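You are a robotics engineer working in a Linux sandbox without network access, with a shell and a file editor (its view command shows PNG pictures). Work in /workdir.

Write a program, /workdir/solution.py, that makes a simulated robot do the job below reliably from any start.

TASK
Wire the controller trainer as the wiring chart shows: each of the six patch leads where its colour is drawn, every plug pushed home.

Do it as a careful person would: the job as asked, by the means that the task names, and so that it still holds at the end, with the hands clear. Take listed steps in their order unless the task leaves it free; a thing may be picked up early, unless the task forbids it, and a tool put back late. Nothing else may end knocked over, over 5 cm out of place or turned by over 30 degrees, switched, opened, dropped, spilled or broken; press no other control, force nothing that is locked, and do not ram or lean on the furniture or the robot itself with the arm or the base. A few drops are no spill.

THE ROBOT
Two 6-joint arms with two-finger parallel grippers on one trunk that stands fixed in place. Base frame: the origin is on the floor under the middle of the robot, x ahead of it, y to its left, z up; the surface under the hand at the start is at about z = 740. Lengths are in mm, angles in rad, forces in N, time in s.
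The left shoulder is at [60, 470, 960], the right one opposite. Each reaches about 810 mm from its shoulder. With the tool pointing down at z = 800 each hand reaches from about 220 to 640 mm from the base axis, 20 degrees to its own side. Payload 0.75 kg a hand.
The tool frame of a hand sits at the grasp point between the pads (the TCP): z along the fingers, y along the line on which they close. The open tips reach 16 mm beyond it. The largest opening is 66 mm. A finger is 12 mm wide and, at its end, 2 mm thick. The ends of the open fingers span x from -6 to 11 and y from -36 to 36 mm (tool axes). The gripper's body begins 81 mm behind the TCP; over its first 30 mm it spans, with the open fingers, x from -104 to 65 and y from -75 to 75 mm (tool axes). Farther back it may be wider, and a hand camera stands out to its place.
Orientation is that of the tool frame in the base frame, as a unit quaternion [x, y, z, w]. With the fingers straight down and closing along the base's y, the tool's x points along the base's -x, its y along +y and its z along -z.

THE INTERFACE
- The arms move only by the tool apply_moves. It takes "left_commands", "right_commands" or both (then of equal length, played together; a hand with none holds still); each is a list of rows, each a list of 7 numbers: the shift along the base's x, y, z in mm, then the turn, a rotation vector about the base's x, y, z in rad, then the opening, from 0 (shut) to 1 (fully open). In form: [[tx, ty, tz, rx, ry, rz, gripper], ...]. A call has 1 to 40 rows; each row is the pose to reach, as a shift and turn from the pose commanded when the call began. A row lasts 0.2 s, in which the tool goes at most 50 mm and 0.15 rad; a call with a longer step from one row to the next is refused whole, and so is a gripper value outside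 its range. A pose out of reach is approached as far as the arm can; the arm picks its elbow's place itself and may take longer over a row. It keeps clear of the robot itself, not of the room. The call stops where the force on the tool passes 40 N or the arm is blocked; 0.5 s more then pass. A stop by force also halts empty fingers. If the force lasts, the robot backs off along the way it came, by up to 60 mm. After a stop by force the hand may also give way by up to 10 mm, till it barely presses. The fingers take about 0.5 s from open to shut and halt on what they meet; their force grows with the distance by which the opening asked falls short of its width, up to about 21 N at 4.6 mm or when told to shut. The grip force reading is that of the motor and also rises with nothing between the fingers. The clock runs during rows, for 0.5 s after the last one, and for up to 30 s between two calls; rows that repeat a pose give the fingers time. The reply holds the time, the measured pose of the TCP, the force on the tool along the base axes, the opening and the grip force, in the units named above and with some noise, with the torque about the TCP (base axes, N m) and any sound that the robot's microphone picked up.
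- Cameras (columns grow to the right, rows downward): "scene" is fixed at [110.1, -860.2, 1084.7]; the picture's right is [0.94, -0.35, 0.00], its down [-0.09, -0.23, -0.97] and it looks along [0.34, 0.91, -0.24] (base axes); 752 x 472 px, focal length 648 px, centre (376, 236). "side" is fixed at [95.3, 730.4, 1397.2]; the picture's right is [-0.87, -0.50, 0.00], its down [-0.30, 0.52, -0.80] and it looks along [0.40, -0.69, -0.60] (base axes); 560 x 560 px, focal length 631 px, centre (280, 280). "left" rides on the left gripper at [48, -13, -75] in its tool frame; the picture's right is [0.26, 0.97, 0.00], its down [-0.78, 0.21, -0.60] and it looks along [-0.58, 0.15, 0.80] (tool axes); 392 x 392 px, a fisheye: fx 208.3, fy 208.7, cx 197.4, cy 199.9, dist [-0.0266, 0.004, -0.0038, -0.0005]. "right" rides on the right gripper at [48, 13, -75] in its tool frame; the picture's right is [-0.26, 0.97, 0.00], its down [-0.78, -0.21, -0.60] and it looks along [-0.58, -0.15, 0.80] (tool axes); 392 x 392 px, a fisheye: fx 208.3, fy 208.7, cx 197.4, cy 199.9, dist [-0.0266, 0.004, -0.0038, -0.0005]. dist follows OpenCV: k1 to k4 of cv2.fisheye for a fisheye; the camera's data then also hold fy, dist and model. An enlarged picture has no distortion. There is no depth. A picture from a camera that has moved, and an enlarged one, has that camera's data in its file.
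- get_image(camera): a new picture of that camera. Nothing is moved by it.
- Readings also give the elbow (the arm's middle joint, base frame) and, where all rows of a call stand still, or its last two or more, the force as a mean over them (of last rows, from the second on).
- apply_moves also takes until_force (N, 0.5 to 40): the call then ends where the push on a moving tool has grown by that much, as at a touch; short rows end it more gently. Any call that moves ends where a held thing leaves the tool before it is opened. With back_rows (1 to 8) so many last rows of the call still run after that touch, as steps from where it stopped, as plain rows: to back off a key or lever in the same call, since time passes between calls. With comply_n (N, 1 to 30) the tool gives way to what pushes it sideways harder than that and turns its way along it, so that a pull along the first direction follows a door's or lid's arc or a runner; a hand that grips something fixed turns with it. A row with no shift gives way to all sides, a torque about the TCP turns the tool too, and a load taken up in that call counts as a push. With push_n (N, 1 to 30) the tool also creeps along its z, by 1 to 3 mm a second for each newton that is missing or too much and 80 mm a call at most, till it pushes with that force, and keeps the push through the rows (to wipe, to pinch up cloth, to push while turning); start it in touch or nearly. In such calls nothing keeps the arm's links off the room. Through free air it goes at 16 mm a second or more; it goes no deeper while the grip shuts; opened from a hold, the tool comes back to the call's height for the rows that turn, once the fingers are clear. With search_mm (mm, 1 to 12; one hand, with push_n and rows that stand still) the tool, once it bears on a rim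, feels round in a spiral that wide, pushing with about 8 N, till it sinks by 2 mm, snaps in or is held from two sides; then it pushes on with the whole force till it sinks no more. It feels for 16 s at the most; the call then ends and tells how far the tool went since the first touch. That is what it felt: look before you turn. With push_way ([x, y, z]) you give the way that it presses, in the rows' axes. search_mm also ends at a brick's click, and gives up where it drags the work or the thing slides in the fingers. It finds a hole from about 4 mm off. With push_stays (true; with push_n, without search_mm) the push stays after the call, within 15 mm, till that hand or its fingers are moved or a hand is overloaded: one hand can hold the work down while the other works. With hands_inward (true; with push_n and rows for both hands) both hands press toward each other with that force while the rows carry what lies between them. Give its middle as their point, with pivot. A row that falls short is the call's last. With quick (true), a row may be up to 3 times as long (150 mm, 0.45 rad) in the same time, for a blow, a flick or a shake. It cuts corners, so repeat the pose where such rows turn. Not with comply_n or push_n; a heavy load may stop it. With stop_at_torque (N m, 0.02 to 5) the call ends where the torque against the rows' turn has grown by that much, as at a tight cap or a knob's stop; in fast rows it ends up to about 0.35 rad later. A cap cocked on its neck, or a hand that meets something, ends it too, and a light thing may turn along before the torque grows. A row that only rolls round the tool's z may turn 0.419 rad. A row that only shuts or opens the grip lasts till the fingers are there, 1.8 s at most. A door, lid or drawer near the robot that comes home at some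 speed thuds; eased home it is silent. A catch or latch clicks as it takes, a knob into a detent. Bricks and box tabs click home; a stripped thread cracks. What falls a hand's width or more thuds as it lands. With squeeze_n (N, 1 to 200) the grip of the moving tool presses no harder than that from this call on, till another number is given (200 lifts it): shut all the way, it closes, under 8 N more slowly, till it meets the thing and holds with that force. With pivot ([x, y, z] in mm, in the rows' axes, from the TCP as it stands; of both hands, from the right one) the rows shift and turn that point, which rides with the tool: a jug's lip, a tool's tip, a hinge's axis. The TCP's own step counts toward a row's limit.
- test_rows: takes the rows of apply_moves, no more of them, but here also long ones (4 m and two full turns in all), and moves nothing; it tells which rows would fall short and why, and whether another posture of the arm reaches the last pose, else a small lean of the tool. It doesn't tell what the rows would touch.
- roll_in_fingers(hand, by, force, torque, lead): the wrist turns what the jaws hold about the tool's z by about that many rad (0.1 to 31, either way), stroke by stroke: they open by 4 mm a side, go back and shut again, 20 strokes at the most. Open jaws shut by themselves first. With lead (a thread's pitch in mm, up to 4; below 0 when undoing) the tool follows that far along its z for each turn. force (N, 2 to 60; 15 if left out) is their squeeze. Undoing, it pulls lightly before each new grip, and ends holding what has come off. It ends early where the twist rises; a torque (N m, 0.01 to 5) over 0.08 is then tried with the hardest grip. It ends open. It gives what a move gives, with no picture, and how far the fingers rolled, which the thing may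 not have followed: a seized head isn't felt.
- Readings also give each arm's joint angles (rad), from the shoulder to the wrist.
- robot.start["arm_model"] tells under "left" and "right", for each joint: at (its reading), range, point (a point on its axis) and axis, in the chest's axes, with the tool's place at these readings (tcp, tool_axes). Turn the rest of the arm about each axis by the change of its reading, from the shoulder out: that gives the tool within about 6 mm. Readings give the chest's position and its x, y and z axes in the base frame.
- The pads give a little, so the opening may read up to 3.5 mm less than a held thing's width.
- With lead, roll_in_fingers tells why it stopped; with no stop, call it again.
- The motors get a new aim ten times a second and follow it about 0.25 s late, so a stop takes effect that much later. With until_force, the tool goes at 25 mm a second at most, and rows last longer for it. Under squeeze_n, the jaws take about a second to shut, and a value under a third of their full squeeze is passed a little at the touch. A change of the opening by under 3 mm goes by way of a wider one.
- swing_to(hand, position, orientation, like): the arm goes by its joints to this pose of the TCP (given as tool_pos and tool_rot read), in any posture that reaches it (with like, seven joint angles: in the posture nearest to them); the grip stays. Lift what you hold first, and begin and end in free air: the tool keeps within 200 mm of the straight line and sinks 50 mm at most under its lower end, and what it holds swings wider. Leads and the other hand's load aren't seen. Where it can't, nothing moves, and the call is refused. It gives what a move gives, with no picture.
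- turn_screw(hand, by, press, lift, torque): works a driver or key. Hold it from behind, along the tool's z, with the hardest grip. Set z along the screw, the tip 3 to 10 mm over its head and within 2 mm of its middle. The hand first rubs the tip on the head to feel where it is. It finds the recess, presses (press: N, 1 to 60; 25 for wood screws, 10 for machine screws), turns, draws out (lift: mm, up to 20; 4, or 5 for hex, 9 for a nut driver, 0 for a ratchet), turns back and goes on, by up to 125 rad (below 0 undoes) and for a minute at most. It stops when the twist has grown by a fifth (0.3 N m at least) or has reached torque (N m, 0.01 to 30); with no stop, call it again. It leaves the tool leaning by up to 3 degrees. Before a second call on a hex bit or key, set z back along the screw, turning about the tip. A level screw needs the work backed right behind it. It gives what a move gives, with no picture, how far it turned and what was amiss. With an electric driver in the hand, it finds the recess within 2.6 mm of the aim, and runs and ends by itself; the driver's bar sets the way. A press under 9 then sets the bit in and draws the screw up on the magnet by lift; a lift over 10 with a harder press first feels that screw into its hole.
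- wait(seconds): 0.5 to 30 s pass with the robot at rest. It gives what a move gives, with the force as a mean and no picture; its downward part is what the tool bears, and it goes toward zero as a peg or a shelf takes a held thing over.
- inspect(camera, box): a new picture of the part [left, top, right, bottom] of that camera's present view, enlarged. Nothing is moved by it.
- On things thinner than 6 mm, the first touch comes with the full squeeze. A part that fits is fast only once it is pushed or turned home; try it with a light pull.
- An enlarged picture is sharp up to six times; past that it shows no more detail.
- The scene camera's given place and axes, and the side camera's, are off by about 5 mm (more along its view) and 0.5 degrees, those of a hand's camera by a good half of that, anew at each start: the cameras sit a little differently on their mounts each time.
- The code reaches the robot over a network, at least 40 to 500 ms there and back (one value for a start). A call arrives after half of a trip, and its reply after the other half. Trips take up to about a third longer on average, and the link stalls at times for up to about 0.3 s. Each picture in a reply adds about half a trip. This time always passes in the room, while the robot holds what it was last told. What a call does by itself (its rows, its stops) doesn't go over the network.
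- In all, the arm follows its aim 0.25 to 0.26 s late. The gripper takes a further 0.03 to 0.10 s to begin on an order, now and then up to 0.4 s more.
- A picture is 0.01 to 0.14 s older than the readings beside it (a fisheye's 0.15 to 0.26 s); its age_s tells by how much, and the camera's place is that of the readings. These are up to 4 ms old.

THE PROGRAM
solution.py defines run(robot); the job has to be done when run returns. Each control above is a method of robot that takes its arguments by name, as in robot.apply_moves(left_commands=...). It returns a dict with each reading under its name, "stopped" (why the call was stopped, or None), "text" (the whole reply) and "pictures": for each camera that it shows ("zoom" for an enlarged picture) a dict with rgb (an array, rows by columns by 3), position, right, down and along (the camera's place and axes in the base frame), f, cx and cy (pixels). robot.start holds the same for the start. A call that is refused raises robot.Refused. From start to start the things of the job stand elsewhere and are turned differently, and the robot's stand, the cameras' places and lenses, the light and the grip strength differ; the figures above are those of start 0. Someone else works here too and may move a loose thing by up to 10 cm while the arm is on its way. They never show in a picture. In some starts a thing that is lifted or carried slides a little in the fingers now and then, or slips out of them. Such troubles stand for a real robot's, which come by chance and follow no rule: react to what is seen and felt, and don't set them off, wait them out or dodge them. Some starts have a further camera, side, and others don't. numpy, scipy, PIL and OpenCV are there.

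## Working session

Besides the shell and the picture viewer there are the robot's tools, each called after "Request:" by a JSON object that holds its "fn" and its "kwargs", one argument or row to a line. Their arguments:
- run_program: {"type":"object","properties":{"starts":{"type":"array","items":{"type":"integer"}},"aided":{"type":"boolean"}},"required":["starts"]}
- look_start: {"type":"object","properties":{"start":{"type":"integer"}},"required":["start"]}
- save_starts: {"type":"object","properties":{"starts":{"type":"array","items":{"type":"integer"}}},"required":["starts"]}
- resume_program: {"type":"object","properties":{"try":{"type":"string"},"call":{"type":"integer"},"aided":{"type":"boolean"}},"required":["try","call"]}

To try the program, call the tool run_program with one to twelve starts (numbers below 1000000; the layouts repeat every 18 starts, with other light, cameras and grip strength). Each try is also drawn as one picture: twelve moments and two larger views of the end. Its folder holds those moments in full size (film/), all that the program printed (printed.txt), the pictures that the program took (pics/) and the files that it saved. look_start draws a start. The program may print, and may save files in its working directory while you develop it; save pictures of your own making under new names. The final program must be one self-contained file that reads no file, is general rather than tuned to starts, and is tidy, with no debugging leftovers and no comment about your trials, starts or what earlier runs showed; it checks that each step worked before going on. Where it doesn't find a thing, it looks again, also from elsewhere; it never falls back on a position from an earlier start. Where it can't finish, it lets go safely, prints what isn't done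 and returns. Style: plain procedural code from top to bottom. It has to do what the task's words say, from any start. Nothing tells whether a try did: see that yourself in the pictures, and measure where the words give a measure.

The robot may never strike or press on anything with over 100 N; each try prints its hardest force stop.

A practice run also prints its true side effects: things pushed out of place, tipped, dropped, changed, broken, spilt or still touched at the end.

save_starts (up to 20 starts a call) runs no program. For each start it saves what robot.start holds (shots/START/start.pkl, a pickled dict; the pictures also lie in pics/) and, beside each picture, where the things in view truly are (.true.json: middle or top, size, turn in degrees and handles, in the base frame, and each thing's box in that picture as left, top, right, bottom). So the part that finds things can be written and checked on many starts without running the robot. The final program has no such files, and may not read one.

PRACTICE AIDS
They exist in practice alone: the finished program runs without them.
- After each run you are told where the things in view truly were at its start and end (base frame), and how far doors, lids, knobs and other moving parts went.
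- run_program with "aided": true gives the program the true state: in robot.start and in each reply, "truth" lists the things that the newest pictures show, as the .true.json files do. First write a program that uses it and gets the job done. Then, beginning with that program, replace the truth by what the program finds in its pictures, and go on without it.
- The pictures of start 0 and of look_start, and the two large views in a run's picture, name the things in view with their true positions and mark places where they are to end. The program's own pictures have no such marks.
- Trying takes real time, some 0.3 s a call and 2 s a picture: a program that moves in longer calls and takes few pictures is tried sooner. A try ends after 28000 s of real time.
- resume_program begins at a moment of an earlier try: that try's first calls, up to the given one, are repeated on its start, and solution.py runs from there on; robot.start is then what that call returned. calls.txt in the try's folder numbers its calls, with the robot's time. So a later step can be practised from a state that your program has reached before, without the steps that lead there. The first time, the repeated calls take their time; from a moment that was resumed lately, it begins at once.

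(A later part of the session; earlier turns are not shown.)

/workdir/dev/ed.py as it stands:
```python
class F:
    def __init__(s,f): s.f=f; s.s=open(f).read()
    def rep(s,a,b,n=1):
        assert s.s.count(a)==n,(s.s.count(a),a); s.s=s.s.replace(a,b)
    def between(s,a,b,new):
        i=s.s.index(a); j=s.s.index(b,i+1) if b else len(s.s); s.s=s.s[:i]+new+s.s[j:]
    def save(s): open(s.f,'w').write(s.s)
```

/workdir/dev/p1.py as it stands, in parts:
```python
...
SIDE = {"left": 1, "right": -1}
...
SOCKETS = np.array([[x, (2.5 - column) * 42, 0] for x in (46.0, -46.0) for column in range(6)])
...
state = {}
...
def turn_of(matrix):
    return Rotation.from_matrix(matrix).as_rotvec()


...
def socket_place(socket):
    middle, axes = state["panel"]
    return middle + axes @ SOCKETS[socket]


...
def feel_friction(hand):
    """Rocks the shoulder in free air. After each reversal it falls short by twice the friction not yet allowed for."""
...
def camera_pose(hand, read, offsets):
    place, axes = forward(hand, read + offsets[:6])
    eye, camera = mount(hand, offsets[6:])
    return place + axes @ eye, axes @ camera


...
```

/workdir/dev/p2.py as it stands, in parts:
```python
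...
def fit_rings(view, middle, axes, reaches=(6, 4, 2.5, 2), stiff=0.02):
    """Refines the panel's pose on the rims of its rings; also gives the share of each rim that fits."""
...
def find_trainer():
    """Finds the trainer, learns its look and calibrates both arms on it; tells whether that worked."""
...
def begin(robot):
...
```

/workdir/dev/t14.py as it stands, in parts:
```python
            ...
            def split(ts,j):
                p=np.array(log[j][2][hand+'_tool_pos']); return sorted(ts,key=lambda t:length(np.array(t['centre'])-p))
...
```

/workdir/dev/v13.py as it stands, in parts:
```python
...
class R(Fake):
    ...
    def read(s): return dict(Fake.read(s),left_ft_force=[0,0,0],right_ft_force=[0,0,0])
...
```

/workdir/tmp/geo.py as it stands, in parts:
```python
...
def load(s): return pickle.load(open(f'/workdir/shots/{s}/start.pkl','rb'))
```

View /workdir/runs/024_start66/film.png

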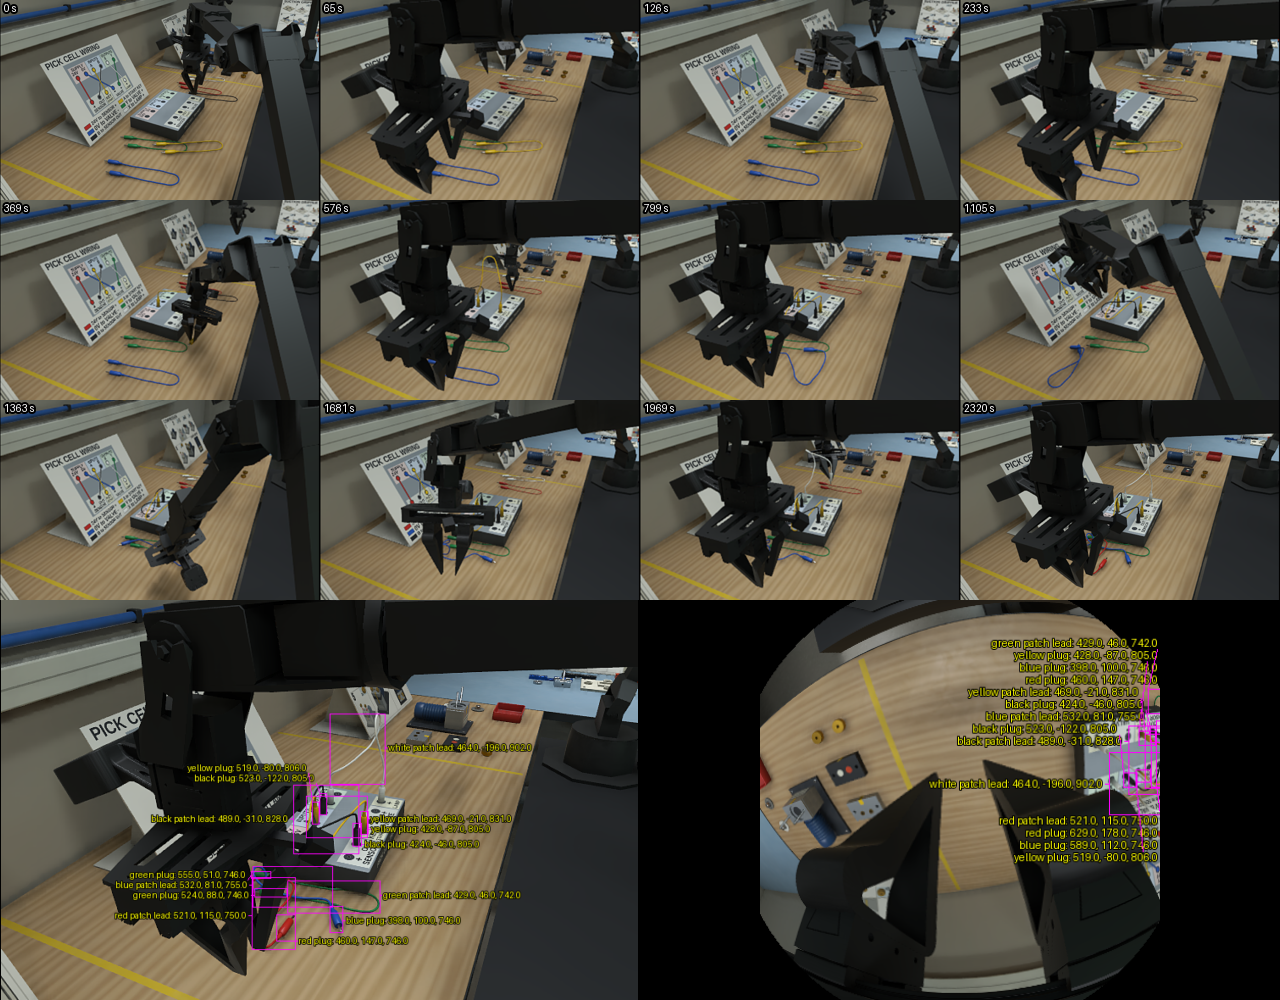

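```bash
cd /workdir/dev; python dbg.py 024_start66 67 69 73 75 83 85 89 91; python - <<'EOF'
import pickle,numpy as np,glob
np.set_printoptions(precision=1,suppress=True,linewidth=200)
for d in sorted(glob.glob('/workdir/runs/02[34]_start*')):
    f=sorted(glob.glob(d+'/state_*.pkl'),key=lambda f:int(f.split('state_')[1][:-4]))[0]
    s=pickle.load(open(f,'rb')); print(d[-11:],s['panel'][0],*[np.r_[1000*o[:6],o[6:]] for o in s['offsets'].values()])
EOF
ls /workdir/runs/024_start66/pics | head -40
```

```text
023_start36 [477.6  15.  788.8] [-20.5   5.4  -6.6  49.4  -6.6 -21.3   1.2   0.3   0.5] [-12.3  -4.2   8.9  31.5 -24.2  22.   -0.9  -1.    4.1]
023_start37 [413.6  19.1 789.6] [-30.3   1.7   5.6  64.4 -13.  -30.7   5.6   2.   -0.8] [-14.5  -3.9  -1.6  39.8  -9.6   1.9   0.3  -0.2   0.9]
023_start39 [458.6  29.  790. ] [ 22.8   3.4  -2.7 -30.1 -10.4  35.9   0.5   0.7  -0.1] [  9.9   0.6   3.6 -51.3  32.5   3.4   3.    1.1  -2.2]
023_start41 [ 473.1 -134.4  790.5] [ 22.8   5.6  -9.  -32.  -33.2  39.    5.2  -0.1  -3.8] [-17.5   1.1  -1.8  23.9  13.9  66.3  -1.5   1.4   3.5]
023_start42 [401.6  26.6 789.5] [ -4.1   0.6   2.9   5.7  -4.2 -50.9   1.6   2.4   5.3] [ -7.9  -0.3   0.5  18.2   2.3 129.9   3.9   1.3  -3.7]
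023_start43 [470.6  67.6 790.3] [ -8.   -0.3  -1.3  34.2 -31.9  32.2   2.4   0.3   0.8] [  6.    1.5   2.2 -33.3 -25.  -72.2   2.7  -1.2   5.2]
023_start44 [470.  -55.7 791.3] [  7.7  11.9 -13.  -67.3  33.4  -5.5  -7.4   3.8   4.7] [  2.   -0.4   0.   39.7 -48.8  63.2   2.2   1.6  -3.9]
023_start47 [501.  -93.6 789.7] [-13.2   0.7   3.4  13.4   6.7  21.    4.1   0.4   0.4] [ -6.   -3.8   6.5  37.3 -31.6 -58.2   0.    1.4   1.2]
023_start49 [491.1  27.3 790.3] [-13.    8.7 -17.7   8.6  21.4 -18.2  -1.2   0.6   1.6] [-11.4   0.    0.7  43.5 -29.2 -19.8  -1.   -2.1   5.3]
023_start50 [437.6 -91.6 790.4] [-6.5 -2.9 -0.8 28.5 21.1 -3.7  1.4 -0.9  3.5] [  6.6   4.   -5.1 -21.9  28.5  -8.9   4.8  -0.2   1.3]
023_start51 [411.6  19.8 789.2] [-8.3  0.4 -1.7 45.2 -0.6 32.9 -2.3 -1.5  1.4] [  6.2  14.5 -10.  -51.3  36.4  31.3   0.1   0.3   1.6]
023_start52 [405.7  31.5 790.1] [-1.6 -5.   5.4  8.9  3.8 -1.5 -0.5 -4.4 -1.1] [ 14.5  -1.2   1.9 -28.5  -4.6  -7.3  -3.3   0.1   4.2]
024_start54 [477.4  15.2 788.7] [-20.2   2.7  -4.1  49.1  -7.3 -17.    0.2  -0.9  -0.1] [-11.9  -5.3  10.1  31.4 -24.4  22.7   4.7  -0.   -2.2]
024_start55 [413.9  19.4 789.2] [-31.5   1.2   6.2  66.6 -10.3 -33.3  -1.8  -1.1  -1.5] [-14.5  -2.   -3.   40.3  -9.7  -4.6   2.    2.5  -0.3]
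024_start56 [476.1 -20.8 791.4] [-2.5  3.5 -7.   6.1 -0.4 50.5  2.2 -0.3  1.9] [ 12.4   0.9  -3.1 -32.   -8.9 -23.1   2.    0.9  -3.5]
024_start57 [460.3  31.  788.3] [ 19.2   8.3  -5.3 -31.8  -9.4  33.7   2.5   0.1   3.1] [ 10.3  -6.9   9.5 -51.3  29.    3.8  -6.3  -1.5   6. ]
024_start58 [390.2  77.2 790.5] [ 5.9  4.9 -6.   8.  -0.4  3.8  2.2 -0.5  3.4] [ 18.6  10.7  -5.7 -54.    5.1  30.    4.2  -1.4  -5.5]
024_start62 [471.2 -55.4 789.4] [  6.6   3.3  -4.9 -69.5  30.1  -5.   -5.5   2.2   9.5] [  1.1   1.9  -1.8  40.7 -49.2  54.9   8.    1.8  -1.2]
024_start63 [397.8  13.4 788.4] [-26.4   1.7   2.5  68.7   8.4 -27.5   2.4  -2.2  -4.8] [ -0.5   0.5   5.7  -0.7  -0.9 -85.3  -1.2  -0.1  -2.3]
024_start64 [444.6  11.2 789.1] [  2.    3.7  -0.9  10.8 -22.5  22.9   0.5  -1.    4.2] [-39.    1.1   2.8  82.2  18.7  -1.3   4.8  -0.2  -2.2]
024_start66 [ 491.6 -144.5  791.7] [ -5.5  24.8 -38.6  32.1  -4.   33.8   6.   -0.4  -6.6] [-19.1  -0.9  -5.2   3.4  19.2 -11.5   4.4  -1.1   0.3]
024_start68 [438.3 -91.2 790.5] [-7.9 -3.  -1.1 28.6 20.8 -0.1  2.7  2.6  1.3] [  6.1   1.8  -4.4 -21.3  27.5 -13.5   1.9   3.6   4.8]
024_start70 [406.9  32.1 789.8] [-4.2  0.2  1.3  9.3  4.4 -7.6  1.4 -0.3  2.4] [ 13.3   3.1  -3.  -28.5  -4.6 -13.4   3.8   4.2  -2.1]
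024_start71 [465.5  22.7 789.3] [ 32.3  14.9 -14.5 -71.6   6.9  50.4  -0.3  -0.5  -0.8] [-13.3   2.8  -2.5   4.8  51.7 -34.6   5.1  -1.5  -3.1]
000_left.json
000_left.png
000_right.json
000_right.png
000_scene.json
000_scene.png
000_side.json
000_side.png
019_zoom.json
019_zoom.png
022_zoom.json
022_zoom.png
026_zoom.json
026_zoom.png
030_zoom.json
030_zoom.png
034_zoom.json
034_zoom.png
037_zoom.json
037_zoom.png
041_zoom.json
041_zoom.png
044_zoom.json
044_zoom.png
048_zoom.json
048_zoom.png
052_zoom.json
052_zoom.png
055_zoom.json
055_zoom.png
059_zoom.json
059_zoom.png
063_zoom.json
063_zoom.png
065_zoom.json
065_zoom.png
069_zoom.json
069_zoom.png
073_zoom.json
073_zoom.png
```

View /workdir/tmp/a.png

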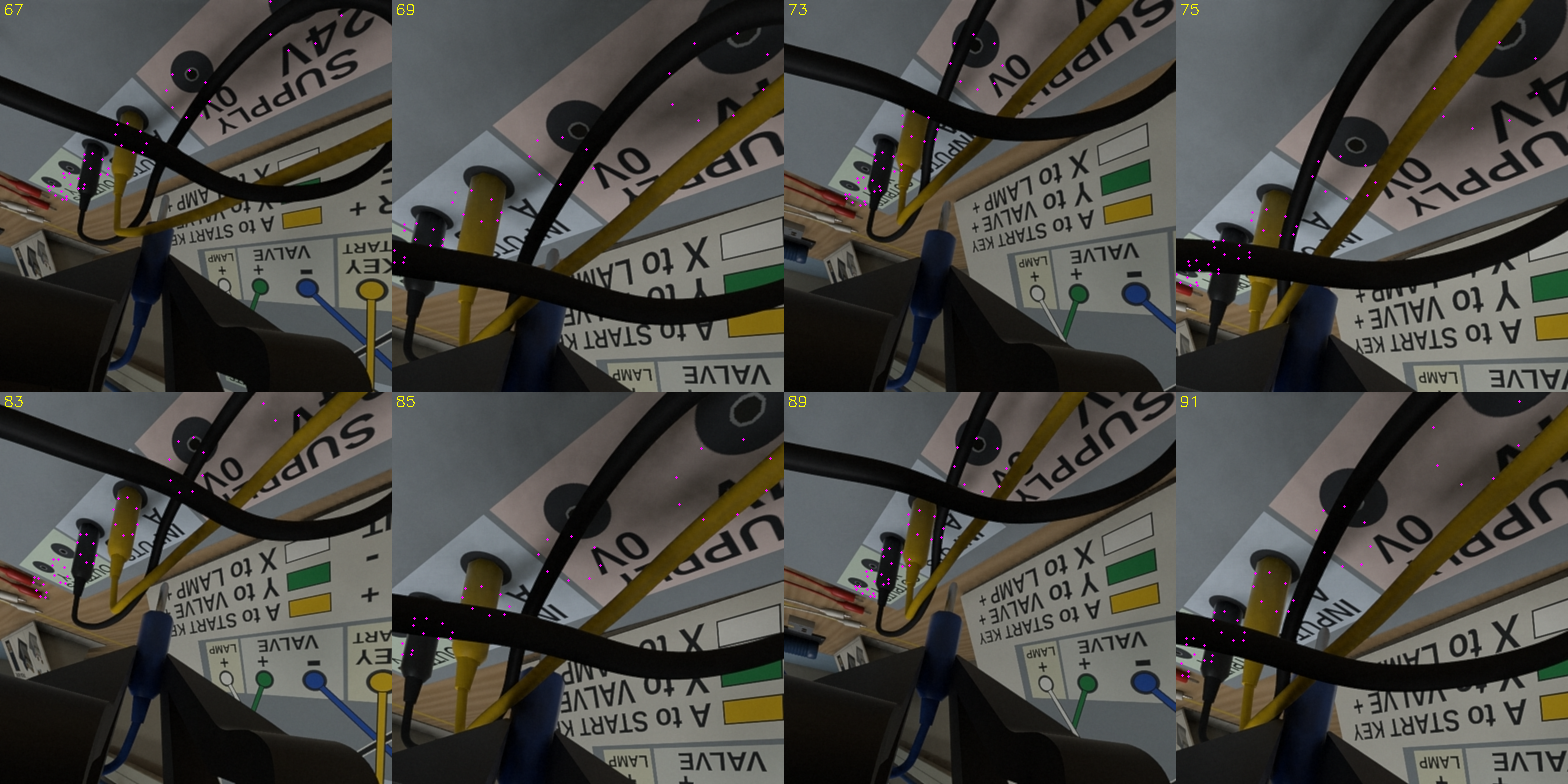

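```bash
cd /workdir/dev; cat > c1.py <<'EOF'
from p6 import *
import pickle,glob,re,time,sys
np.set_printoptions(precision=1,suppress=True,linewidth=200)
run='/workdir/runs/024_start66'
state.update(pickle.load(open(run+'/state_339.pkl','rb')))
for k in (67,69,73,75,83,85,89,91):
    view,_,_=pickle.load(open(f'{run}/dbg/{k:03d}.pkl','rb')); m,a=state['panel']; t=time.time(); out=[]
    for dx,dy in itertools.product(range(-16,17,8),repeat=2):
        mm,aa,sh=fit_rings(view,m+[dx,dy,0],a,reaches=(5,3,2),stiff=0.05)
        out.append((sh.sum(),sh[1],dx,dy,mm+aa@SOCKETS[1]-socket_place(1),np.degrees(turn_of(aa@a.T))))
    out.sort(key=lambda o:-o[0]); print(k,round(time.time()-t,1),view['read'].round(2))
    for o in out[:3]: print('    ',*o)
EOF
python c1.py; python - <<'EOF'
import pickle,numpy as np,glob
np.set_printoptions(precision=1,suppress=True,linewidth=200)
for d in sorted(glob.glob('/workdir/runs/0*_start*')):
    if int(d.split('start')[1])%18!=12: continue
    fs=sorted(glob.glob(d+'/state_*.pkl'),key=lambda f:int(f.split('state_')[1][:-4]))
    if fs:
        s=pickle.load(open(fs[0],'rb')); print(d[-11:],s['panel'][0],*[np.r_[1000*o[:6],o[6:]] for o in s['offsets'].values()])
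EOF
```

```text
67 0.8 [ 0.8  1.   0.9  0.4  0.5 -0.6]
     3.90625 0.75 -8 8 [-2.3  4.4 -6.5] [-0.1 -0.6  0.2]
     3.875 0.71875 0 16 [-2.4  4.6 -6.3] [ 0.  -0.6  0.3]
     3.8125 0.75 -16 8 [-2.2  4.3 -6.7] [-0.1 -0.6  0.2]
69 0.7 [ 0.8  1.   0.9  0.4  0.4 -0.6]
     2.71875 0.6875 -16 8 [-2.   3.9 -6.4] [-0.3 -1.3  0.3]
     2.71875 0.6875 -8 8 [-2.   3.8 -6.5] [-0.3 -1.2  0.2]
     2.6875 0.6875 -8 16 [-2.1  3.9 -6.4] [-0.3 -1.3  0.3]
73 0.8 [ 0.8  1.   0.8  0.6  0.6 -0.9]
     2.875 0.8125 -8 8 [-2.6  4.9 -6.5] [-0.2 -1.1  0.1]
     2.8125 0.8125 -8 16 [-2.7  5.2 -6.1] [-0.1 -1.1  0.2]
     2.78125 0.78125 0 8 [-2.7  5.2 -6. ] [-0.  -0.9  0.1]
75 0.8 [ 0.8  1.   0.8  0.7  0.6 -0.9]
     2.3125 0.5 -8 16 [-1.7  4.6 -6.1] [-0.3 -0.9  0. ]
     1.25 0.25 -8 8 [-1.7  4.6 -6. ] [ -2.2 -10.6   0.5]
     1.09375 0.1875 -8 0 [-10.7  14.2   8.4] [ 1.6 14.1  1.1]
83 0.8 [ 0.8  0.9  0.9  0.4  0.5 -0.6]
     3.78125 0.8125 0 16 [-1.9  4.  -6.4] [-0.2 -1.   0.1]
     3.6875 0.8125 -8 16 [-1.9  3.9 -6.4] [-0.2 -1.2  0.1]
     3.65625 0.8125 -8 8 [-1.9  4.  -6.3] [-0.2 -1.3  0.1]
85 0.8 [ 0.8  1.   0.9  0.4  0.4 -0.6]
     2.375 0.8125 -8 8 [-2.5  3.9 -6.6] [-0.2 -1.2  0.1]
     2.34375 0.8125 -8 16 [-2.6  4.  -6.5] [-0.1 -1.   0.1]
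     0.9375 0.125 0 16 [-22.2  40.6  25.4] [ 9.1 -3.4  6.1]
89 0.7 [ 0.8  1.   0.8  0.6  0.6 -0.9]
     3.09375 0.8125 -8 8 [-1.5  5.1 -6.1] [-0.1 -0.6  0.1]
     3.0625 0.8125 0 8 [-1.7  5.3 -5.8] [-0.1 -1.3  0.2]
     3.03125 0.8125 0 16 [-1.5  5.2 -6. ] [-0.1 -0.7  0.2]
91 0.8 [ 0.8  1.   0.8  0.7  0.6 -0.9]
     2.59375 0.8125 -8 16 [-2.  5. -6.] [-0.1 -1.1  0.1]
     1.59375 0.5625 -8 8 [  0.5   1.1 -10.4] [-3.7 -4.3 -1.6]
     1.03125 0.21875 0 16 [-12.3  38.2  21. ] [  4.9 -18.3   1.6]
016_start12 [ 487.9 -139.3  791.2] [-5.1 -0.7 -7.2 33.3 -5.4 45.5 -3.6  2.4  2.8] [ -7.3   1.5  -6.6   2.4  19.2 -11.3  -2.8  -2.1   0.7]
019_start30 [ 488.1 -138.3  790. ] [-6.3 -2.1 -2.1 31.5 -6.8 36.5  2.   0.9 -2.7] [-6.  -2.3 -4.1  3.8 17.5 -8.2  5.7 -1.2  4.1]
024_start66 [ 491.6 -144.5  791.7] [ -5.5  24.8 -38.6  32.1  -4.   33.8   6.   -0.4  -6.6] [-19.1  -0.9  -5.2   3.4  19.2 -11.5   4.4  -1.1   0.3]
```

```bash
cd /workdir/dev; cat > c2.py <<'EOF'
# first-look error of the socket, per start and hand
import re,glob,numpy as np,sys
np.set_printoptions(precision=1,suppress=True,linewidth=200)
for f in sorted(glob.glob(f'/workdir/runs/{sys.argv[1]}_start*/log.txt')):
    out={'left':[],'right':[]}; L=open(f).read().split('\n'); k=None
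    for l in L:
        m=re.match(r'\[(\d+) (\d+)s(?: #(\d+))?\] (\w+)(.*)',l)
        if not m: continue
        if m[4]=='bearing': hand,sock=m[5].split()[:2]; k=0
        if m[4]=='socket' and k is not None:
            v=list(map(float,re.findall(r'-?\d+\.?\d*',m[5]))); k+=1
            if k==2: out[hand].append(f"{sock}:{v[2]:.0f},{v[3]:.0f},{v[4]:.0f}"+('!' if v[0]<.3 and v[1]<1.5 else '')); k=None
    print(f.split('/')[-2][-2:],'L',' '.join(out['left'])[:150],'\n   R',' '.join(out['right'])[:150])
EOF
python c2.py 024
```

```text
54 L 2:-0,-0,0 8:-0,-1,0 7:-1,0,0 1:-1,1,1 9:-0,-0,0 0:12,-25,-17! 0:-13,24,15! 0:-1,2,1 6:-0,0,1 
   R 3:-0,1,-1 4:1,-1,-1 11:1,-0,-1 5:0,0,-0 10:-1,-0,-1
55 L 2:1,2,-1 8:-0,-1,-1 1:0,1,-1 9:-1,-1,-0 0:0,2,-1 0:0,2,-1 0:1,1,-1 6:0,-0,-1 
   R 3:-1,-1,-1 7:-1,0,-3 4:-1,-1,-0 11:-0,-0,-1 5:-0,-0,-0 10:-1,2,-1
56 L 2:0,0,-2 8:2,1,-1 7:1,0,-2 1:0,0,-1 0:1,1,-1 6:1,1,-1 
   R 3:-0,-1,-1 9:0,-0,-2 4:-0,-1,-2 11:0,-1,-2 5:-0,-2,-1 10:-1,0,-2
57 L 2:-1,-0,-1 8:0,-0,0 7:-1,-0,-0 1:-0,-1,-1 9:1,-1,0 0:-0,-0,-1 6:-0,0,-0 
   R 3:-1,2,2 4:-1,2,2 11:-4,2,2 5:-1,2,3 10:2,-3,1
58 L 2:-1,-2,-2 8:-1,-2,-2 1:1,2,-2 9:-2,-0,-3 0:2,1,-2 6:1,2,-2 
   R 3:-0,-0,-2 7:-2,1,-1 4:-0,-1,-1 4:-0,-1,-2 4:-1,-1,-2 4:0,-1,-2 11:1,-1,-2 5:1,-0,-2 10:-1,2,-2
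62 L 2:1,-1,1 1:-1,-1,1 9:2,-0,0 0:-0,-0,1 6:-1,-0,0 
   R 8:-0,-0,-2 3:0,-0,-1 7:-0,-0,-2 4:0,-0,-1 11:-0,0,-1 5:1,0,-1 10:1,1,-2 10:1,1,-1
63 L 2:0,2,-1 8:-1,-1,-1 1:0,2,-1 9:-0,-1,-2 0:0,2,-1 6:0,0,-1 
   R 3:0,-0,-0 7:-0,1,-1 4:0,-0,-0 11:1,-1,-0 5:1,-0,-0 10:0,1,-1
64 L 2:-0,1,-1 7:0,-1,-0 1:0,1,-1 9:0,-0,-0 0:0,-0,-1 6:0,-1,-0 
   R 8:2,-0,-2 3:0,-3,-2 4:1,-1,-2 11:3,-1,-2 5:2,-2,-2 10:-1,1,-2
66 L 1:-4,1,3! 1:-2,3,4! 1:2,-1,1! 1:4,-7,-6! 1:1,-4,-4! 1:-2,3,3! 1:2,2,2! 1:0,6,1! 1:1,-1,-5! 1:-2,3,1! 0:-2,-1,-0! 0:2,-6,-6! 
   R 2:2,-1,0 8:-2,-0,-1 3:3,-1,0 7:1,-1,-1 1:-0,-3,-1 4:2,-2,0 11:1,-0,-0
68 L 2:-1,1,-2 8:-1,0,-2 1:0,0,-1 0:0,1,-1 6:2,1,-2 
   R 3:1,-0,-1 7:2,-1,-2 9:1,1,-1 4:1,0,-1 11:-0,1,-1 5:1,0,-1 10:1,-1,-2
70 L 2:-0,-0,-2 8:-1,-0,-2 1:1,1,-2 9:-0,-1,-2 0:1,1,-2 6:0,1,-2 
   R 3:0,-1,-1 7:0,-0,-2 4:0,-0,-1 11:1,-1,-0 5:1,-1,-0 10:0,-0,-1
71 L 2:-2,0,-2 8:-2,-1,-2 1:-2,2,-1 9:-2,-1,-2 0:-1,4,-2 6:-0,2,-2 6:-0,3,-2 
   R 3:0,0,-0 7:1,-0,-1 4:-1,0,-0 11:-1,0,-0 5:1,-1,-0 10:1,-1,-1 10:2,-1,-1 10:2,-1,-1
```

```bash
cd /workdir/dev; cat /workdir/runs/024_start66/pics/019_zoom.json | head -c 600; echo; cat > replay.py <<'EOF'
import pickle,json,cv2,glob,numpy as np
class Replay:
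    Refused=KeyError
    def __init__(s,run):
        s.d=glob.glob(f'/workdir/runs/{run}')[0]; st,s.calls=pickle.load(open(s.d+'/calls.pkl','rb')); s.n=0
        s.start=dict(st,pictures={h:s.pic(0,h) for h in('left','right')})
    def pic(s,n,name):
        f=f'{s.d}/pics/{n:03d}_{name}'; return dict(json.load(open(f+'.json')),rgb=cv2.imread(f+'.png')[...,::-1].copy())
    def __getattr__(s,name):
        def f(**kw):
            nm,k,r=s.calls[s.n]; s.n+=1; assert nm==name,(s.n,nm,name)
            return dict(r,pictures={'zoom':s.pic(s.n,'zoom')}) if name=='inspect' else r
        return f
EOF
cat > c3.py <<'EOF'
import sys; sys.path.insert(0,'/workdir/dev/bak24')
import p2
from p2 import *
sys.path.append('/workdir/dev')
from replay import Replay
import pickle
np.set_printoptions(precision=1,suppress=True,linewidth=200)
orig=p2.locate_panel; views=[]
def lp(view,*a):
    r=orig(view,*a); views.append((view,r))
    if V: print('  ',view['hand'],r[0],np.degrees(turn_of(r[1])),r[2].round(1),round(r[3],2),view['read'].round(2).tolist())
    return r
p2.locate_panel=lp
V=len(sys.argv)<3
for run in sys.argv[1:]:
    views.clear(); r=Replay(run); begin(r)
    try:
        for h in SIDE: feel_friction(h)
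        ok=find_trainer() or find_trainer()
    except Exception as e: print(run,'diverged',repr(e)); continue
    print(run,ok,r.n,state['panel'][0],*[np.r_[1000*o[:6],o[6:]] for o in state['offsets'].values()])
    m,a=state['panel']; res=[]
    for hand,read,sockets,d in state['sightings']:
        eye,cam=camera_pose(hand,read,state['offsets'][hand]); res.append(f"{hand[0]}{len(sockets)}:{np.sqrt((np.cross(m+SOCKETS[sockets]@a.T-eye,d@cam.T)**2).sum(1).mean()):.1f}")
    print('     ',*res)
    pickle.dump((state['sightings'],state['panel']),open(f'/workdir/tmp/sight_{run}.pkl','wb'))
EOF
python c3.py 024_start66
```

```text
{"position": [442.2, -15.1, 1149.2], "right": [0.991, -0.1337, -0.003], "down": [-0.1286, -0.9583, 0.2554], "along": [-0.037, -0.2527, -0.9668], "f": 268.1, "cx": 196.7, "cy": 265.6, "age_s": 0.233}
024_start66 diverged FileNotFoundError(2, 'No such file or directory')
```

```bash
cd /workdir/dev; python - <<'EOF'
import pickle
st,calls=pickle.load(open('/workdir/runs/024_start66/calls.pkl','rb'))
print([k+1 for k,c in enumerate(calls[:80]) if c[0]=='inspect'])
EOF
head -22 /workdir/runs/024_start66/calls.txt | cut -c1-150
```

```text
[15, 17, 20, 23, 26, 28, 31, 33, 36, 39, 41, 44, 47, 49, 52, 55, 57, 59, 61, 63, 66, 68, 70, 72, 74, 77, 78, 79]
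1 1.6 s apply_moves
2 3.2 s apply_moves
3 4.9 s apply_moves
4 6.5 s apply_moves
5 8.3 s apply_moves
6 10.0 s apply_moves
7 11.6 s apply_moves
8 13.3 s apply_moves
9 14.9 s apply_moves
10 16.6 s apply_moves
11 18.2 s apply_moves
12 19.8 s apply_moves
13 24.5 s apply_moves
14 28.4 s apply_moves
15 28.5 s inspect
16 31.7 s apply_moves
17 31.8 s inspect
18 40.8 s apply_moves
19 43.8 s apply_moves
20 43.9 s inspect
21 52.8 s apply_moves
22 56.0 s apply_moves
```

```bash
cd /workdir/dev; python - <<'EOF'
from ed import F
f=F('replay.py')
f.rep("s.n=0\n","s.n=0; s.z=sorted(int(f.split('/')[-1].split('_')[0]) for f in glob.glob(s.d+'/pics/*_zoom.png'))\n")
f.rep("s.pic(s.n,'zoom')","s.pic(s.z.pop(0),'zoom')")
f.save()
EOF
python c3.py 024_start66; python c3.py $(ls /workdir/runs | grep 024_) | cut -c1-200
```

```text
   right [ 491.2 -136.7  788.9] [ 0.5 -0.9 -3.1] [0.4 0.6 0.8 0.7 0.7 0.8 0.8 0.8 0.9 0.7 0.7 0.7] 0.84 [0.78, 0.65, 0.64, 0.23, 1.55, 2.25]
   right [ 493.2 -138.   788.4] [-0.1 -0.9 -3.3] [0.8 0.9 0.9 0.8 0.9 0.8 0.9 0.9 0.9 0.9 0.9 0.8] 0.83 [0.48, 0.59, 0.89, 0.44, 1.57, 1.55]
   right [ 479.5 -133.3  786.8] [ 0.3  0.3 -2.6] [0.8 0.7 0.8 0.8 0.9 0.9 0.  0.8 0.9 1.  0.8 0.5] 0.95 [0.9, -0.04, 2.13, -1.02, 0.58, -1.57]
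   right [ 485.9 -136.7  790.5] [-0.1  0.1 -3. ] [0.7 0.9 0.8 0.9 0.7 0.3 0.8 0.8 0.9 0.9 1.  1. ] 0.93 [0.48, 0.16, 2.5, 2.54, 0.68, -0.27]
   right [ 484.3 -136.4  791.2] [-0.2 -0.2 -3. ] [0.  0.  0.9 1.  0.9 1.  0.8 0.9 0.9 0.9 0.6 0.9] 0.96 [0.84, 0.83, 0.7, -0.44, 1.72, -1.7]
   right [ 485.  -136.6  791.5] [-0.1 -0.  -2.9] [0.8 0.7 0.9 0.9 0.5 0.3 0.8 0.4 0.9 0.9 1.  0.2] 0.98 [0.77, 0.2, 2.47, -2.83, 0.66, -0.15]
   right [ 485.5 -136.4  791.7] [-0.2 -0.3 -3. ] [0.8 0.9 0.8 0.9 0.9 0.5 0.9 1.  0.9 0.9 0.9 0.9] 0.96 [0.59, 0.1, 1.91, 0.34, 0.49, 2.28]
   right [ 485.2 -136.4  792.5] [-0.1 -0.4 -2.9] [0.9 0.7 0.8 0.9 0.9 0.9 0.  0.4 0.8 0.9 1.  1. ] 0.98 [0.67, 0.46, 1.37, -0.01, 1.29, -0.29]
   left [ 490.3 -133.9  780.8] [ 3.1 -2.2 -5.2] [0. 1. 1. 1. 1. 1. 1. 1. 1. 1. 1. 1.] 0.99 [1.04, 0.52, 1.41, -0.59, 0.45, -2.39]
   left [ 492.9 -140.4  793.8] [-0.1 -0.9 -3. ] [0.7 0.9 1.  0.9 1.  1.  1.  1.  1.  0.9 1.  1. ] 0.98 [0.89, 0.65, 1.32, 0.64, 0.38, 1.87]
   left [ 487.2 -138.6  792.7] [ 0.3 -0.4 -3.1] [0.4 0.8 1.  1.  1.  1.  1.  1.  1.  1.  1.  1. ] 0.96 [0.95, 0.86, 0.74, 0.02, 0.89, 2.72]
   left [ 488.8 -140.1  792.9] [ 0.1 -0.5 -2.9] [0.4 0.8 1.  1.  0.9 0.9 0.7 1.  1.  1.  0.  0.6] 0.98 [1.08, 0.66, 1.59, -2.1, 0.41, -0.78]
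   left [ 490.5 -143.4  800.2] [-0.6 -1.6 -3.4] [1.  1.  0.9 1.  1.  0.  0.  0.8 1.  1.  1.  1. ] 0.99 [0.79, 1.08, 0.23, 0.51, 1.46, 1.08]
   left [ 489.5 -144.6  790.6] [ 0.3 -0.9 -3.2] [1.  1.  1.  0.9 1.  1.  1.  1.  1.  1.  1.  0.9] 0.98 [0.85, 0.66, 1.59, 1.95, 0.38, 0.22]
024_start66 True 49 [ 491.6 -144.5  791.7] [ -5.5  24.8 -38.6  32.1  -4.   33.8   6.   -0.4  -6.6] [-19.1  -0.9  -5.2   3.4  19.2 -11.5   4.4  -1.1   0.3]
      r12:0.2 r10:0.5 r11:0.6 r9:0.5 r8:0.5 r11:0.3 r10:0.3 l11:1.0 l12:0.4 l11:1.0 l9:0.7 l10:2.2 l12:0.8
024_start54 True 47 [477.4  15.2 788.7] [-20.2   2.7  -4.1  49.1  -7.3 -17.    0.2  -0.9  -0.1] [-11.9  -5.3  10.1  31.4 -24.4  22.7   4.7  -0.   -2.2]
      r12:0.3 r10:0.3 r11:0.4 r10:0.3 r10:0.4 r12:0.3 r10:0.2 l11:0.2 l9:0.3 l12:0.2 l12:0.2 l12:0.1 l12:0.2
024_start55 True 46 [413.9  19.4 789.2] [-31.5   1.2   6.2  66.6 -10.3 -33.3  -1.8  -1.1  -1.5] [-14.5  -2.   -3.   40.3  -9.7  -4.6   2.    2.5  -0.3]
      r12:0.3 r11:0.3 r12:0.5 r10:0.4 r9:0.5 r11:0.4 r12:0.4 l12:0.2 l12:0.2 l12:0.1 l12:0.2 l10:0.3 l10:0.2
024_start56 True 46 [476.1 -20.8 791.4] [-2.5  3.5 -7.   6.1 -0.4 50.5  2.2 -0.3  1.9] [ 12.4   0.9  -3.1 -32.   -8.9 -23.1   2.    0.9  -3.5]
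      r12:0.3 r10:0.5 r11:0.4 r10:0.4 r10:0.5 r12:0.3 r8:0.4 l11:0.1 l9:0.2 l12:0.2 l12:0.2 l12:0.3 l10:0.2
024_start57 True 46 [460.3  31.  788.3] [ 19.2   8.3  -5.3 -31.8  -9.4  33.7   2.5   0.1   3.1] [ 10.3  -6.9   9.5 -51.3  29.    3.8  -6.3  -1.5   6. ]
      r12:0.5 r11:0.3 r12:0.4 r9:0.4 r12:0.2 r12:0.8 r10:0.5 l10:0.2 l12:0.3 l12:0.2 l9:0.4 l12:0.2 l11:0.2
024_start58 True 46 [390.2  77.2 790.5] [ 5.9  4.9 -6.   8.  -0.4  3.8  2.2 -0.5  3.4] [ 18.6  10.7  -5.7 -54.    5.1  30.    4.2  -1.4  -5.5]
      r12:0.6 r10:0.3 r12:0.6 r10:0.7 r10:0.7 r12:0.4 r8:0.4 l10:0.4 l12:0.3 l12:0.3 l12:0.4 l12:0.3 l10:0.2
024_start62 True 45 [471.2 -55.4 789.4] [  6.6   3.3  -4.9 -69.5  30.1  -5.   -5.5   2.2   9.5] [  1.1   1.9  -1.8  40.7 -49.2  54.9   8.    1.8  -1.2]
      r12:0.1 r10:0.4 r10:0.6 r10:0.3 r10:0.4 r10:0.3 r12:0.3 l10:0.2 l8:0.4 l12:0.2 l12:0.4 l11:0.4 l11:0.3
024_start63 True 45 [397.8  13.4 788.4] [-26.4   1.7   2.5  68.7   8.4 -27.5   2.4  -2.2  -4.8] [ -0.5   0.5   5.7  -0.7  -0.9 -85.3  -1.2  -0.1  -2.3]
      r12:0.4 r11:0.2 r12:0.4 r9:0.5 r12:0.2 r12:0.4 r10:0.7 l11:0.5 l12:0.5 l11:0.2 l12:0.3 l9:0.2 l10:0.3
024_start64 True 45 [444.6  11.2 789.1] [  2.    3.7  -0.9  10.8 -22.5  22.9   0.5  -1.    4.2] [-39.    1.1   2.8  82.2  18.7  -1.3   4.8  -0.2  -2.2]
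      r12:0.3 r9:0.4 r12:0.5 r10:0.3 r10:0.5 r12:0.4 r11:0.4 l12:0.4 l12:0.4 l12:0.4 l12:0.2 l11:0.3 l10:0.3
024_start66 True 49 [ 491.6 -144.5  791.7] [ -5.5  24.8 -38.6  32.1  -4.   33.8   6.   -0.4  -6.6] [-19.1  -0.9  -5.2   3.4  19.2 -11.5   4.4  -1.1   0.3]
      r12:0.2 r10:0.5 r11:0.6 r9:0.5 r8:0.5 r11:0.3 r10:0.3 l11:1.0 l12:0.4 l11:1.0 l9:0.7 l10:2.2 l12:0.8
024_start68 True 45 [438.3 -91.2 790.5] [-7.9 -3.  -1.1 28.6 20.8 -0.1  2.7  2.6  1.3] [  6.1   1.8  -4.4 -21.3  27.5 -13.5   1.9   3.6   4.8]
      r12:0.4 r9:0.6 r11:0.4 r10:0.4 r10:0.6 r12:0.7 r12:0.4 l11:0.3 l12:0.5 l12:0.3 l10:0.4 l9:0.3 l12:0.4
024_start70 True 45 [406.9  32.1 789.8] [-4.2  0.2  1.3  9.3  4.4 -7.6  1.4 -0.3  2.4] [ 13.3   3.1  -3.  -28.5  -4.6 -13.4   3.8   4.2  -2.1]
      r12:0.3 r11:0.2 r12:0.3 r9:0.3 r10:0.3 r12:0.2 r10:0.2 l11:0.3 l12:0.4 l12:0.2 l12:0.4 l11:0.3 l10:0.4
024_start71 True 46 [465.5  22.7 789.3] [ 32.3  14.9 -14.5 -71.6   6.9  50.4  -0.3  -0.5  -0.8] [-13.3   2.8  -2.5   4.8  51.7 -34.6   5.1  -1.5  -3.1]
      r12:0.5 r9:0.4 r12:0.5 r11:0.6 r10:0.6 r12:0.5 r11:0.3 l11:0.3 l10:0.4 l12:0.4 l12:0.4 l11:0.3 l10:0.4
```

```bash
cd /workdir/dev; for s in 54 55 58 62; do python brief.py 024_start$s | cut -c1-190 | sed 's/sweep\[[^]]*\]\?[^ ]* //g'; done
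```

```text
== 024_start54
 73 +243s surveyed: 
 115 +74s yellow 0 1: c c P2(c1.7 s-14 l) c c G11.0 kSNAP
 156 +75s yellow 1 2: c P8(c3.2 s0 l) c c G10.9 kSNAP
 225 +122s black 0 3: c c P3(c1.6 s-76 r) c c G10.9 kmiss kmiss kSNAP
 246 +44s black 1 3: c17 P7(c4.6 s0 r) Mr90>339,-118@-80 c27 c28 G11.4
 267 +42s black 2 3: c P7(c4.3 s0 l) Mr90>362,-156@-40 c c G10.8
 305 +71s black 3 4: c P7(c2.8 s0 l) c c G10.9 kSNAP
 329 +48s blue 0 4: c c P1(c1.1 s16 l) Ml65>604,287@20 c c G10.9
 368 +61s blue 1 5: c c P1(c0.2 s-32 l) c c G10.9 kSNAP
 388 +41s blue 2 5: c P9(c4.7 s0 l) Ml90>604,287@20 c c G10.9
 425 +61s blue 3 6: c P9(c1.4 s0 l) c c G10.9 kSNAP
 449 +56s white 0 6: c c P4(c0.8 s79 r) Mr90>446,-198@0 c c G10.9
 519 +109s white 1 7: c x91..x93 c P4(c0.3 s-36 r) c c G10.9 kmiss kmiss kSNAP
 541 +51s white 2 7: c12 P11(c4.6 s0 r) Mr115>406,-202@-20 c9 c12 G10.9
 579 +63s white 3 8: c P11(c2.2 s0 r) c c G10.9 kSNAP
 602 +53s red 0 8: c c Mr115>314,-81@100 c c G10.8
 628 +57s red 1 8: c c Ml115>562,283@-100 c c G10.9
 698 +160s red 2 8: c c c P0(c0.4 s-56 l) c c G10.9 Ml51>333,162@-100
 745 +83s red 3 9: T(-5,19,-8deg,5.4,0.78) c15 c P0(c0.7 s-65 l) c15 c16 G10.8 kSNAP
 783 +62s red 4 10: c15 P6(c0.7 s0 l) c16 c17 G10.8 kSNAP
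 806 +56s green 0 10: c JP c Ml50>333,-160@-60 c c G10.9
 834 +71s green 1 10: c c12 Mr90>570,-232@60 c c G11.0
 888 +91s green 2 11: c20 c P5(c0.5 s-52 r) c c G10.9 kmiss kSNAP
 909 +54s green 3 11: c P10(cinf s0 N) Mr90>370,-222@-40 c c G11.4
 988 +123s green 4 12: c P10(c1.9 s0 r) c19 c G11.0 kmiss kmiss kmiss kmiss kSNAP
== 024_start55
 68 +205s surveyed: 
 110 +67s yellow 0 1: c c P2(c0.5 s-54 l) c c G10.9 kSNAP
 125 +34s yellow 1 1: c P8(c4.5 s0 l) Ml115>442,230@-20 c c DOWN[0.5,4.2,22.2] lost23.0
 145 +36s yellow 2 1: c P8(c4.4 s0 l) Ml90>402,230@-20 c9 c DOWN[-0.6,-4.1,7.7] lost22.7
 171 +56s yellow 3 1: c P8(c4.4 s0 l) Ml90>522,230@0 c c DOWN[3.3,1.1,4.1] G10.9
 214 +65s yellow 4 2: c P8(c2.2 s0 l) c c G10.9 kSNAP
 259 +80s black 0 3: c c P3(c1.0 s-79 r) c c G10.9 kSNAP
 279 +39s black 1 3: c P7(c4.6 s0 r) Mr90>486,-215@0 c10 x47 G11.2
 326 +67s black 2 4: c P7(c3.7 s0 r) c c G10.9 kmiss kSNAP
 351 +59s blue 0 4: c c P1(c0.2 s29 l) Ml65>602,256@0 c c G10.9
 393 +62s blue 1 5: c c P1(c0.2 s-29 l) c c G10.9 kSNAP
 413 +38s blue 2 5: c P9(c4.4 s0 l) Ml90>562,281@20 c c G11.2
 451 +57s blue 3 6: c P9(c2.3 s0 l) c c G10.9 kSNAP
 475 +44s white 0 6: c c P4(c0.2 s59 r) Mr90>526,-240@0 c c G10.9
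 522 +70s white 1 7: c x96..x98 c P4(c0.2 s-34 r) c c G10.9 kSNAP
 562 +60s white 2 8: c P11(c0.7 s0 r) c c G10.9 kSNAP
 608 +105s red 0 8: x120 c17 x122..x124 c Mr65>286,-142@100 x126 x127 G10.9
 633 +53s red 1 8: c16 c Ml65>601,281@-60 c c G10.9
 772 +194s red 2 8: c11 c P0(c0.2 s-15 l) c11 c11 G11.2 kmiss kmiss kmiss kmiss kmiss kmiss kmiss kmiss kmiss kmiss Ml51>263,138@-100
 818 +81s red 3 9: c c P0(c2.0 s-88 l) c c G10.9 kSNAP
 838 +37s red 4 9: c14 P6(c4.8 s0 l) Ml65>561,281@20 c16 c16 G10.9
 875 +54s red 5 10: c P6(c1.3 s0 l) c c G10.9 kSNAP
 888 +18s red 6 10: unplug0 1.0
 911 +50s green 0 10: c c Ml90>264,18@-40 c c G10.9
 936 +55s green 1 10: c c Mr90>566,-240@60 c c G10.9
 984 +85s green 2 11: c c P5(c0.5 s-20 r) c c G10.9 kSNAP
 1006 +49s green 3 11: c P10(c3.9 s0 r) Mr90>326,-242@-40 c c G10.9
 1043 +58s green 4 12: c P10(c3.4 s0 r) c c G11.8 kSNAP
 1056 +18s green 5 12: unplug10 0.8
== 024_start58
 72 +240s surveyed: 
 116 +82s yellow 0 1: c c P2(c0.7 s-82 l) c c G10.8 kSNAP
 137 +45s yellow 1 1: c19 P8(c4.0 s0 l) Ml90>445,292@-20 c19 c18 G10.8
 177 +73s yellow 2 2: c P8(c0.7 s0 l) c c G10.8 kSNAP
 220 +85s black 0 3: c c P3(c0.6 s-38 r) c c G10.8 kSNAP
 241 +51s black 1 3: c P7(c6.8 s0 r) Mr130>315,-139@-40 c c G10.8
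 261 +42s black 2 3: c P7(c4.8 s0 l) Mr90>435,-130@0 c c G10.8
 301 +78s black 3 4: c P7(c3.9 s0 r) c c G10.8 kSNAP
 343 +84s blue 0 5: c c P1(c1.3 s-39 l) c c G10.8 kSNAP
 366 +54s blue 1 5: c P9(cinf s0 N) Ml115>482,343@20 c c G10.8
 387 +43s blue 2 5: c P9(c4.3 s0 l) Ml90>564,324@0 c c G10.8
 427 +77s blue 3 6: c P9(c3.8 s0 l) c c G10.8 kSNAP
 451 +52s white 0 6: c c P4(c1.1 s120 r) Mr90>438,-180@0 c c G10.8
 675 +332s white 1 7: c x87..x89 c P4(c0.3 s-35 r) c c G10.8 kSNAP [1.2, 0.6 [0.0, -0. [1.2, -0.7,  [-0.8, -
 717 +79s white 2 8: x160 x161 c P11(c2.7 s0 r) c c G10.8 kSNAP
 730 +22s white 3 8: unplug4 2.1
 755 +59s red 0 8: c c Mr90>275,-132@100 c c G10.8
 778 +57s red 1 8: c c Ml115>522,346@0 c c G10.8
 822 +78s red 2 9: c x185 c P0(c0.2 s-44 l) c c G10.8 kSNAP
 868 +76s red 3 10: c P6(c3.2 s0 l) c c G10.8 kmiss kSNAP
 891 +55s green 0 10: c c Ml90>249,-54@-40 c c G10.8
 916 +60s green 1 10: c c Mr90>478,-178@80 c c G10.8
 958 +80s green 2 11: c c P5(c0.2 s-55 r) c c G10.8 kSNAP
 997 +71s green 3 12: c P10(c2.9 s0 r) c c G10.8 kSNAP
   T(-1,1,-0deg,2.5,0.53)
== 024_start62
 67 +220s surveyed: 
 118 +93s yellow 0 1: c c P2(c0.6 s-74 l) c c G10.9 kmiss kSNAP
 140 +56s yellow 1 1: c P8(c5.7 s0 l) Ml90>419,129@0 c c18 G10.9
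 155 +27s yellow 2 1: c P8(c4.1 s0 l) c c !151the_force_on_the_tool_ DOWN[-15.6,2.9,14.9] lost21.1
 179 +56s yellow 3 1: c P8(c6.6 s0 l) Ml115>323,22@80 c c G10.9
 217 +69s yellow 4 2: c P8(c1.3 s0 r) c c G10.9 kSNAP
 240 +48s black 0 2: c c P3(c1.3 s39 r) Mr90>504,-267@60 c c G10.9
 278 +65s black 1 3: c c P3(c0.2 s-20 r) c c G10.9 kSNAP
 299 +55s black 2 3: c P7(cinf s0 N) Mr115>323,-178@-80 c c G10.9
 338 +72s black 3 4: c11 P7(c1.5 s0 r) c13 c13 G10.9 kSNAP
 362 +54s blue 0 4: c c P1(c1.4 s82 l) Ml115>342,102@40 c c G10.9
 404 +75s blue 1 5: c c P1(c0.7 s-17 l) c c G10.9 kSNAP
 427 +56s blue 2 5: c P9(c8.3 s0 r) Ml130>342,102@40 c c G11.2
 450 +48s blue 3 5: c P9(c5.3 s0 r) Ml115>382,127@20 c c G10.9
 473 +45s blue 4 5: c P9(c6.1 s0 r) Ml90>461,203@20 c c G10.9
 514 +76s blue 5 6: c P9(c2.6 s0 l) c c G10.9 kSNAP
 539 +62s white 0 6: c c P4(c0.2 s72 r) Mr65>625,-316@-20 c c G10.9
 598 +91s white 1 7: c c P4(c0.2 s-23 r) c c G10.9 kmiss kmiss kSNAP
 637 +67s white 2 8: c P11(c1.3 s0 r) c c G10.9 kSNAP
 660 +51s red 0 8: c c Mr90>303,-18@60 c c G11.2 !655the_held_thing_left_th lost0.0
 684 +62s red 1 8: c c Mr90>302,-58@20 c c G10.9
 710 +64s red 2 8: c c Ml65>661,204@0 c c G11.2
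 765 +92s red 3 9: c c P0(c0.3 s-64 l) c c G10.9 kmiss kSNAP
 787 +49s red 4 9: c P6(cinf s0 N) Ml65>342,102@40 c c G11.6
 825 +63s red 5 10: c P6(c1.6 s0 l) c c G11.2 kSNAP
 851 +69s green 0 10: c c Ml50>323,-179@-60 c c G10.9
 878 +72s green 1 10: c c Mr65>624,-317@0 c c G10.9
 922 +79s green 2 11: c c P5(c0.2 s-62 r) c c G10.9 kSNAP
 1001 +128s green 3 12: c P10(c0.8 s0 r) c c G10.9 kSNAP [0.5, -0. [-0.7, - [-1.1, -0 [-0.7, -0 sweep[7.5
```

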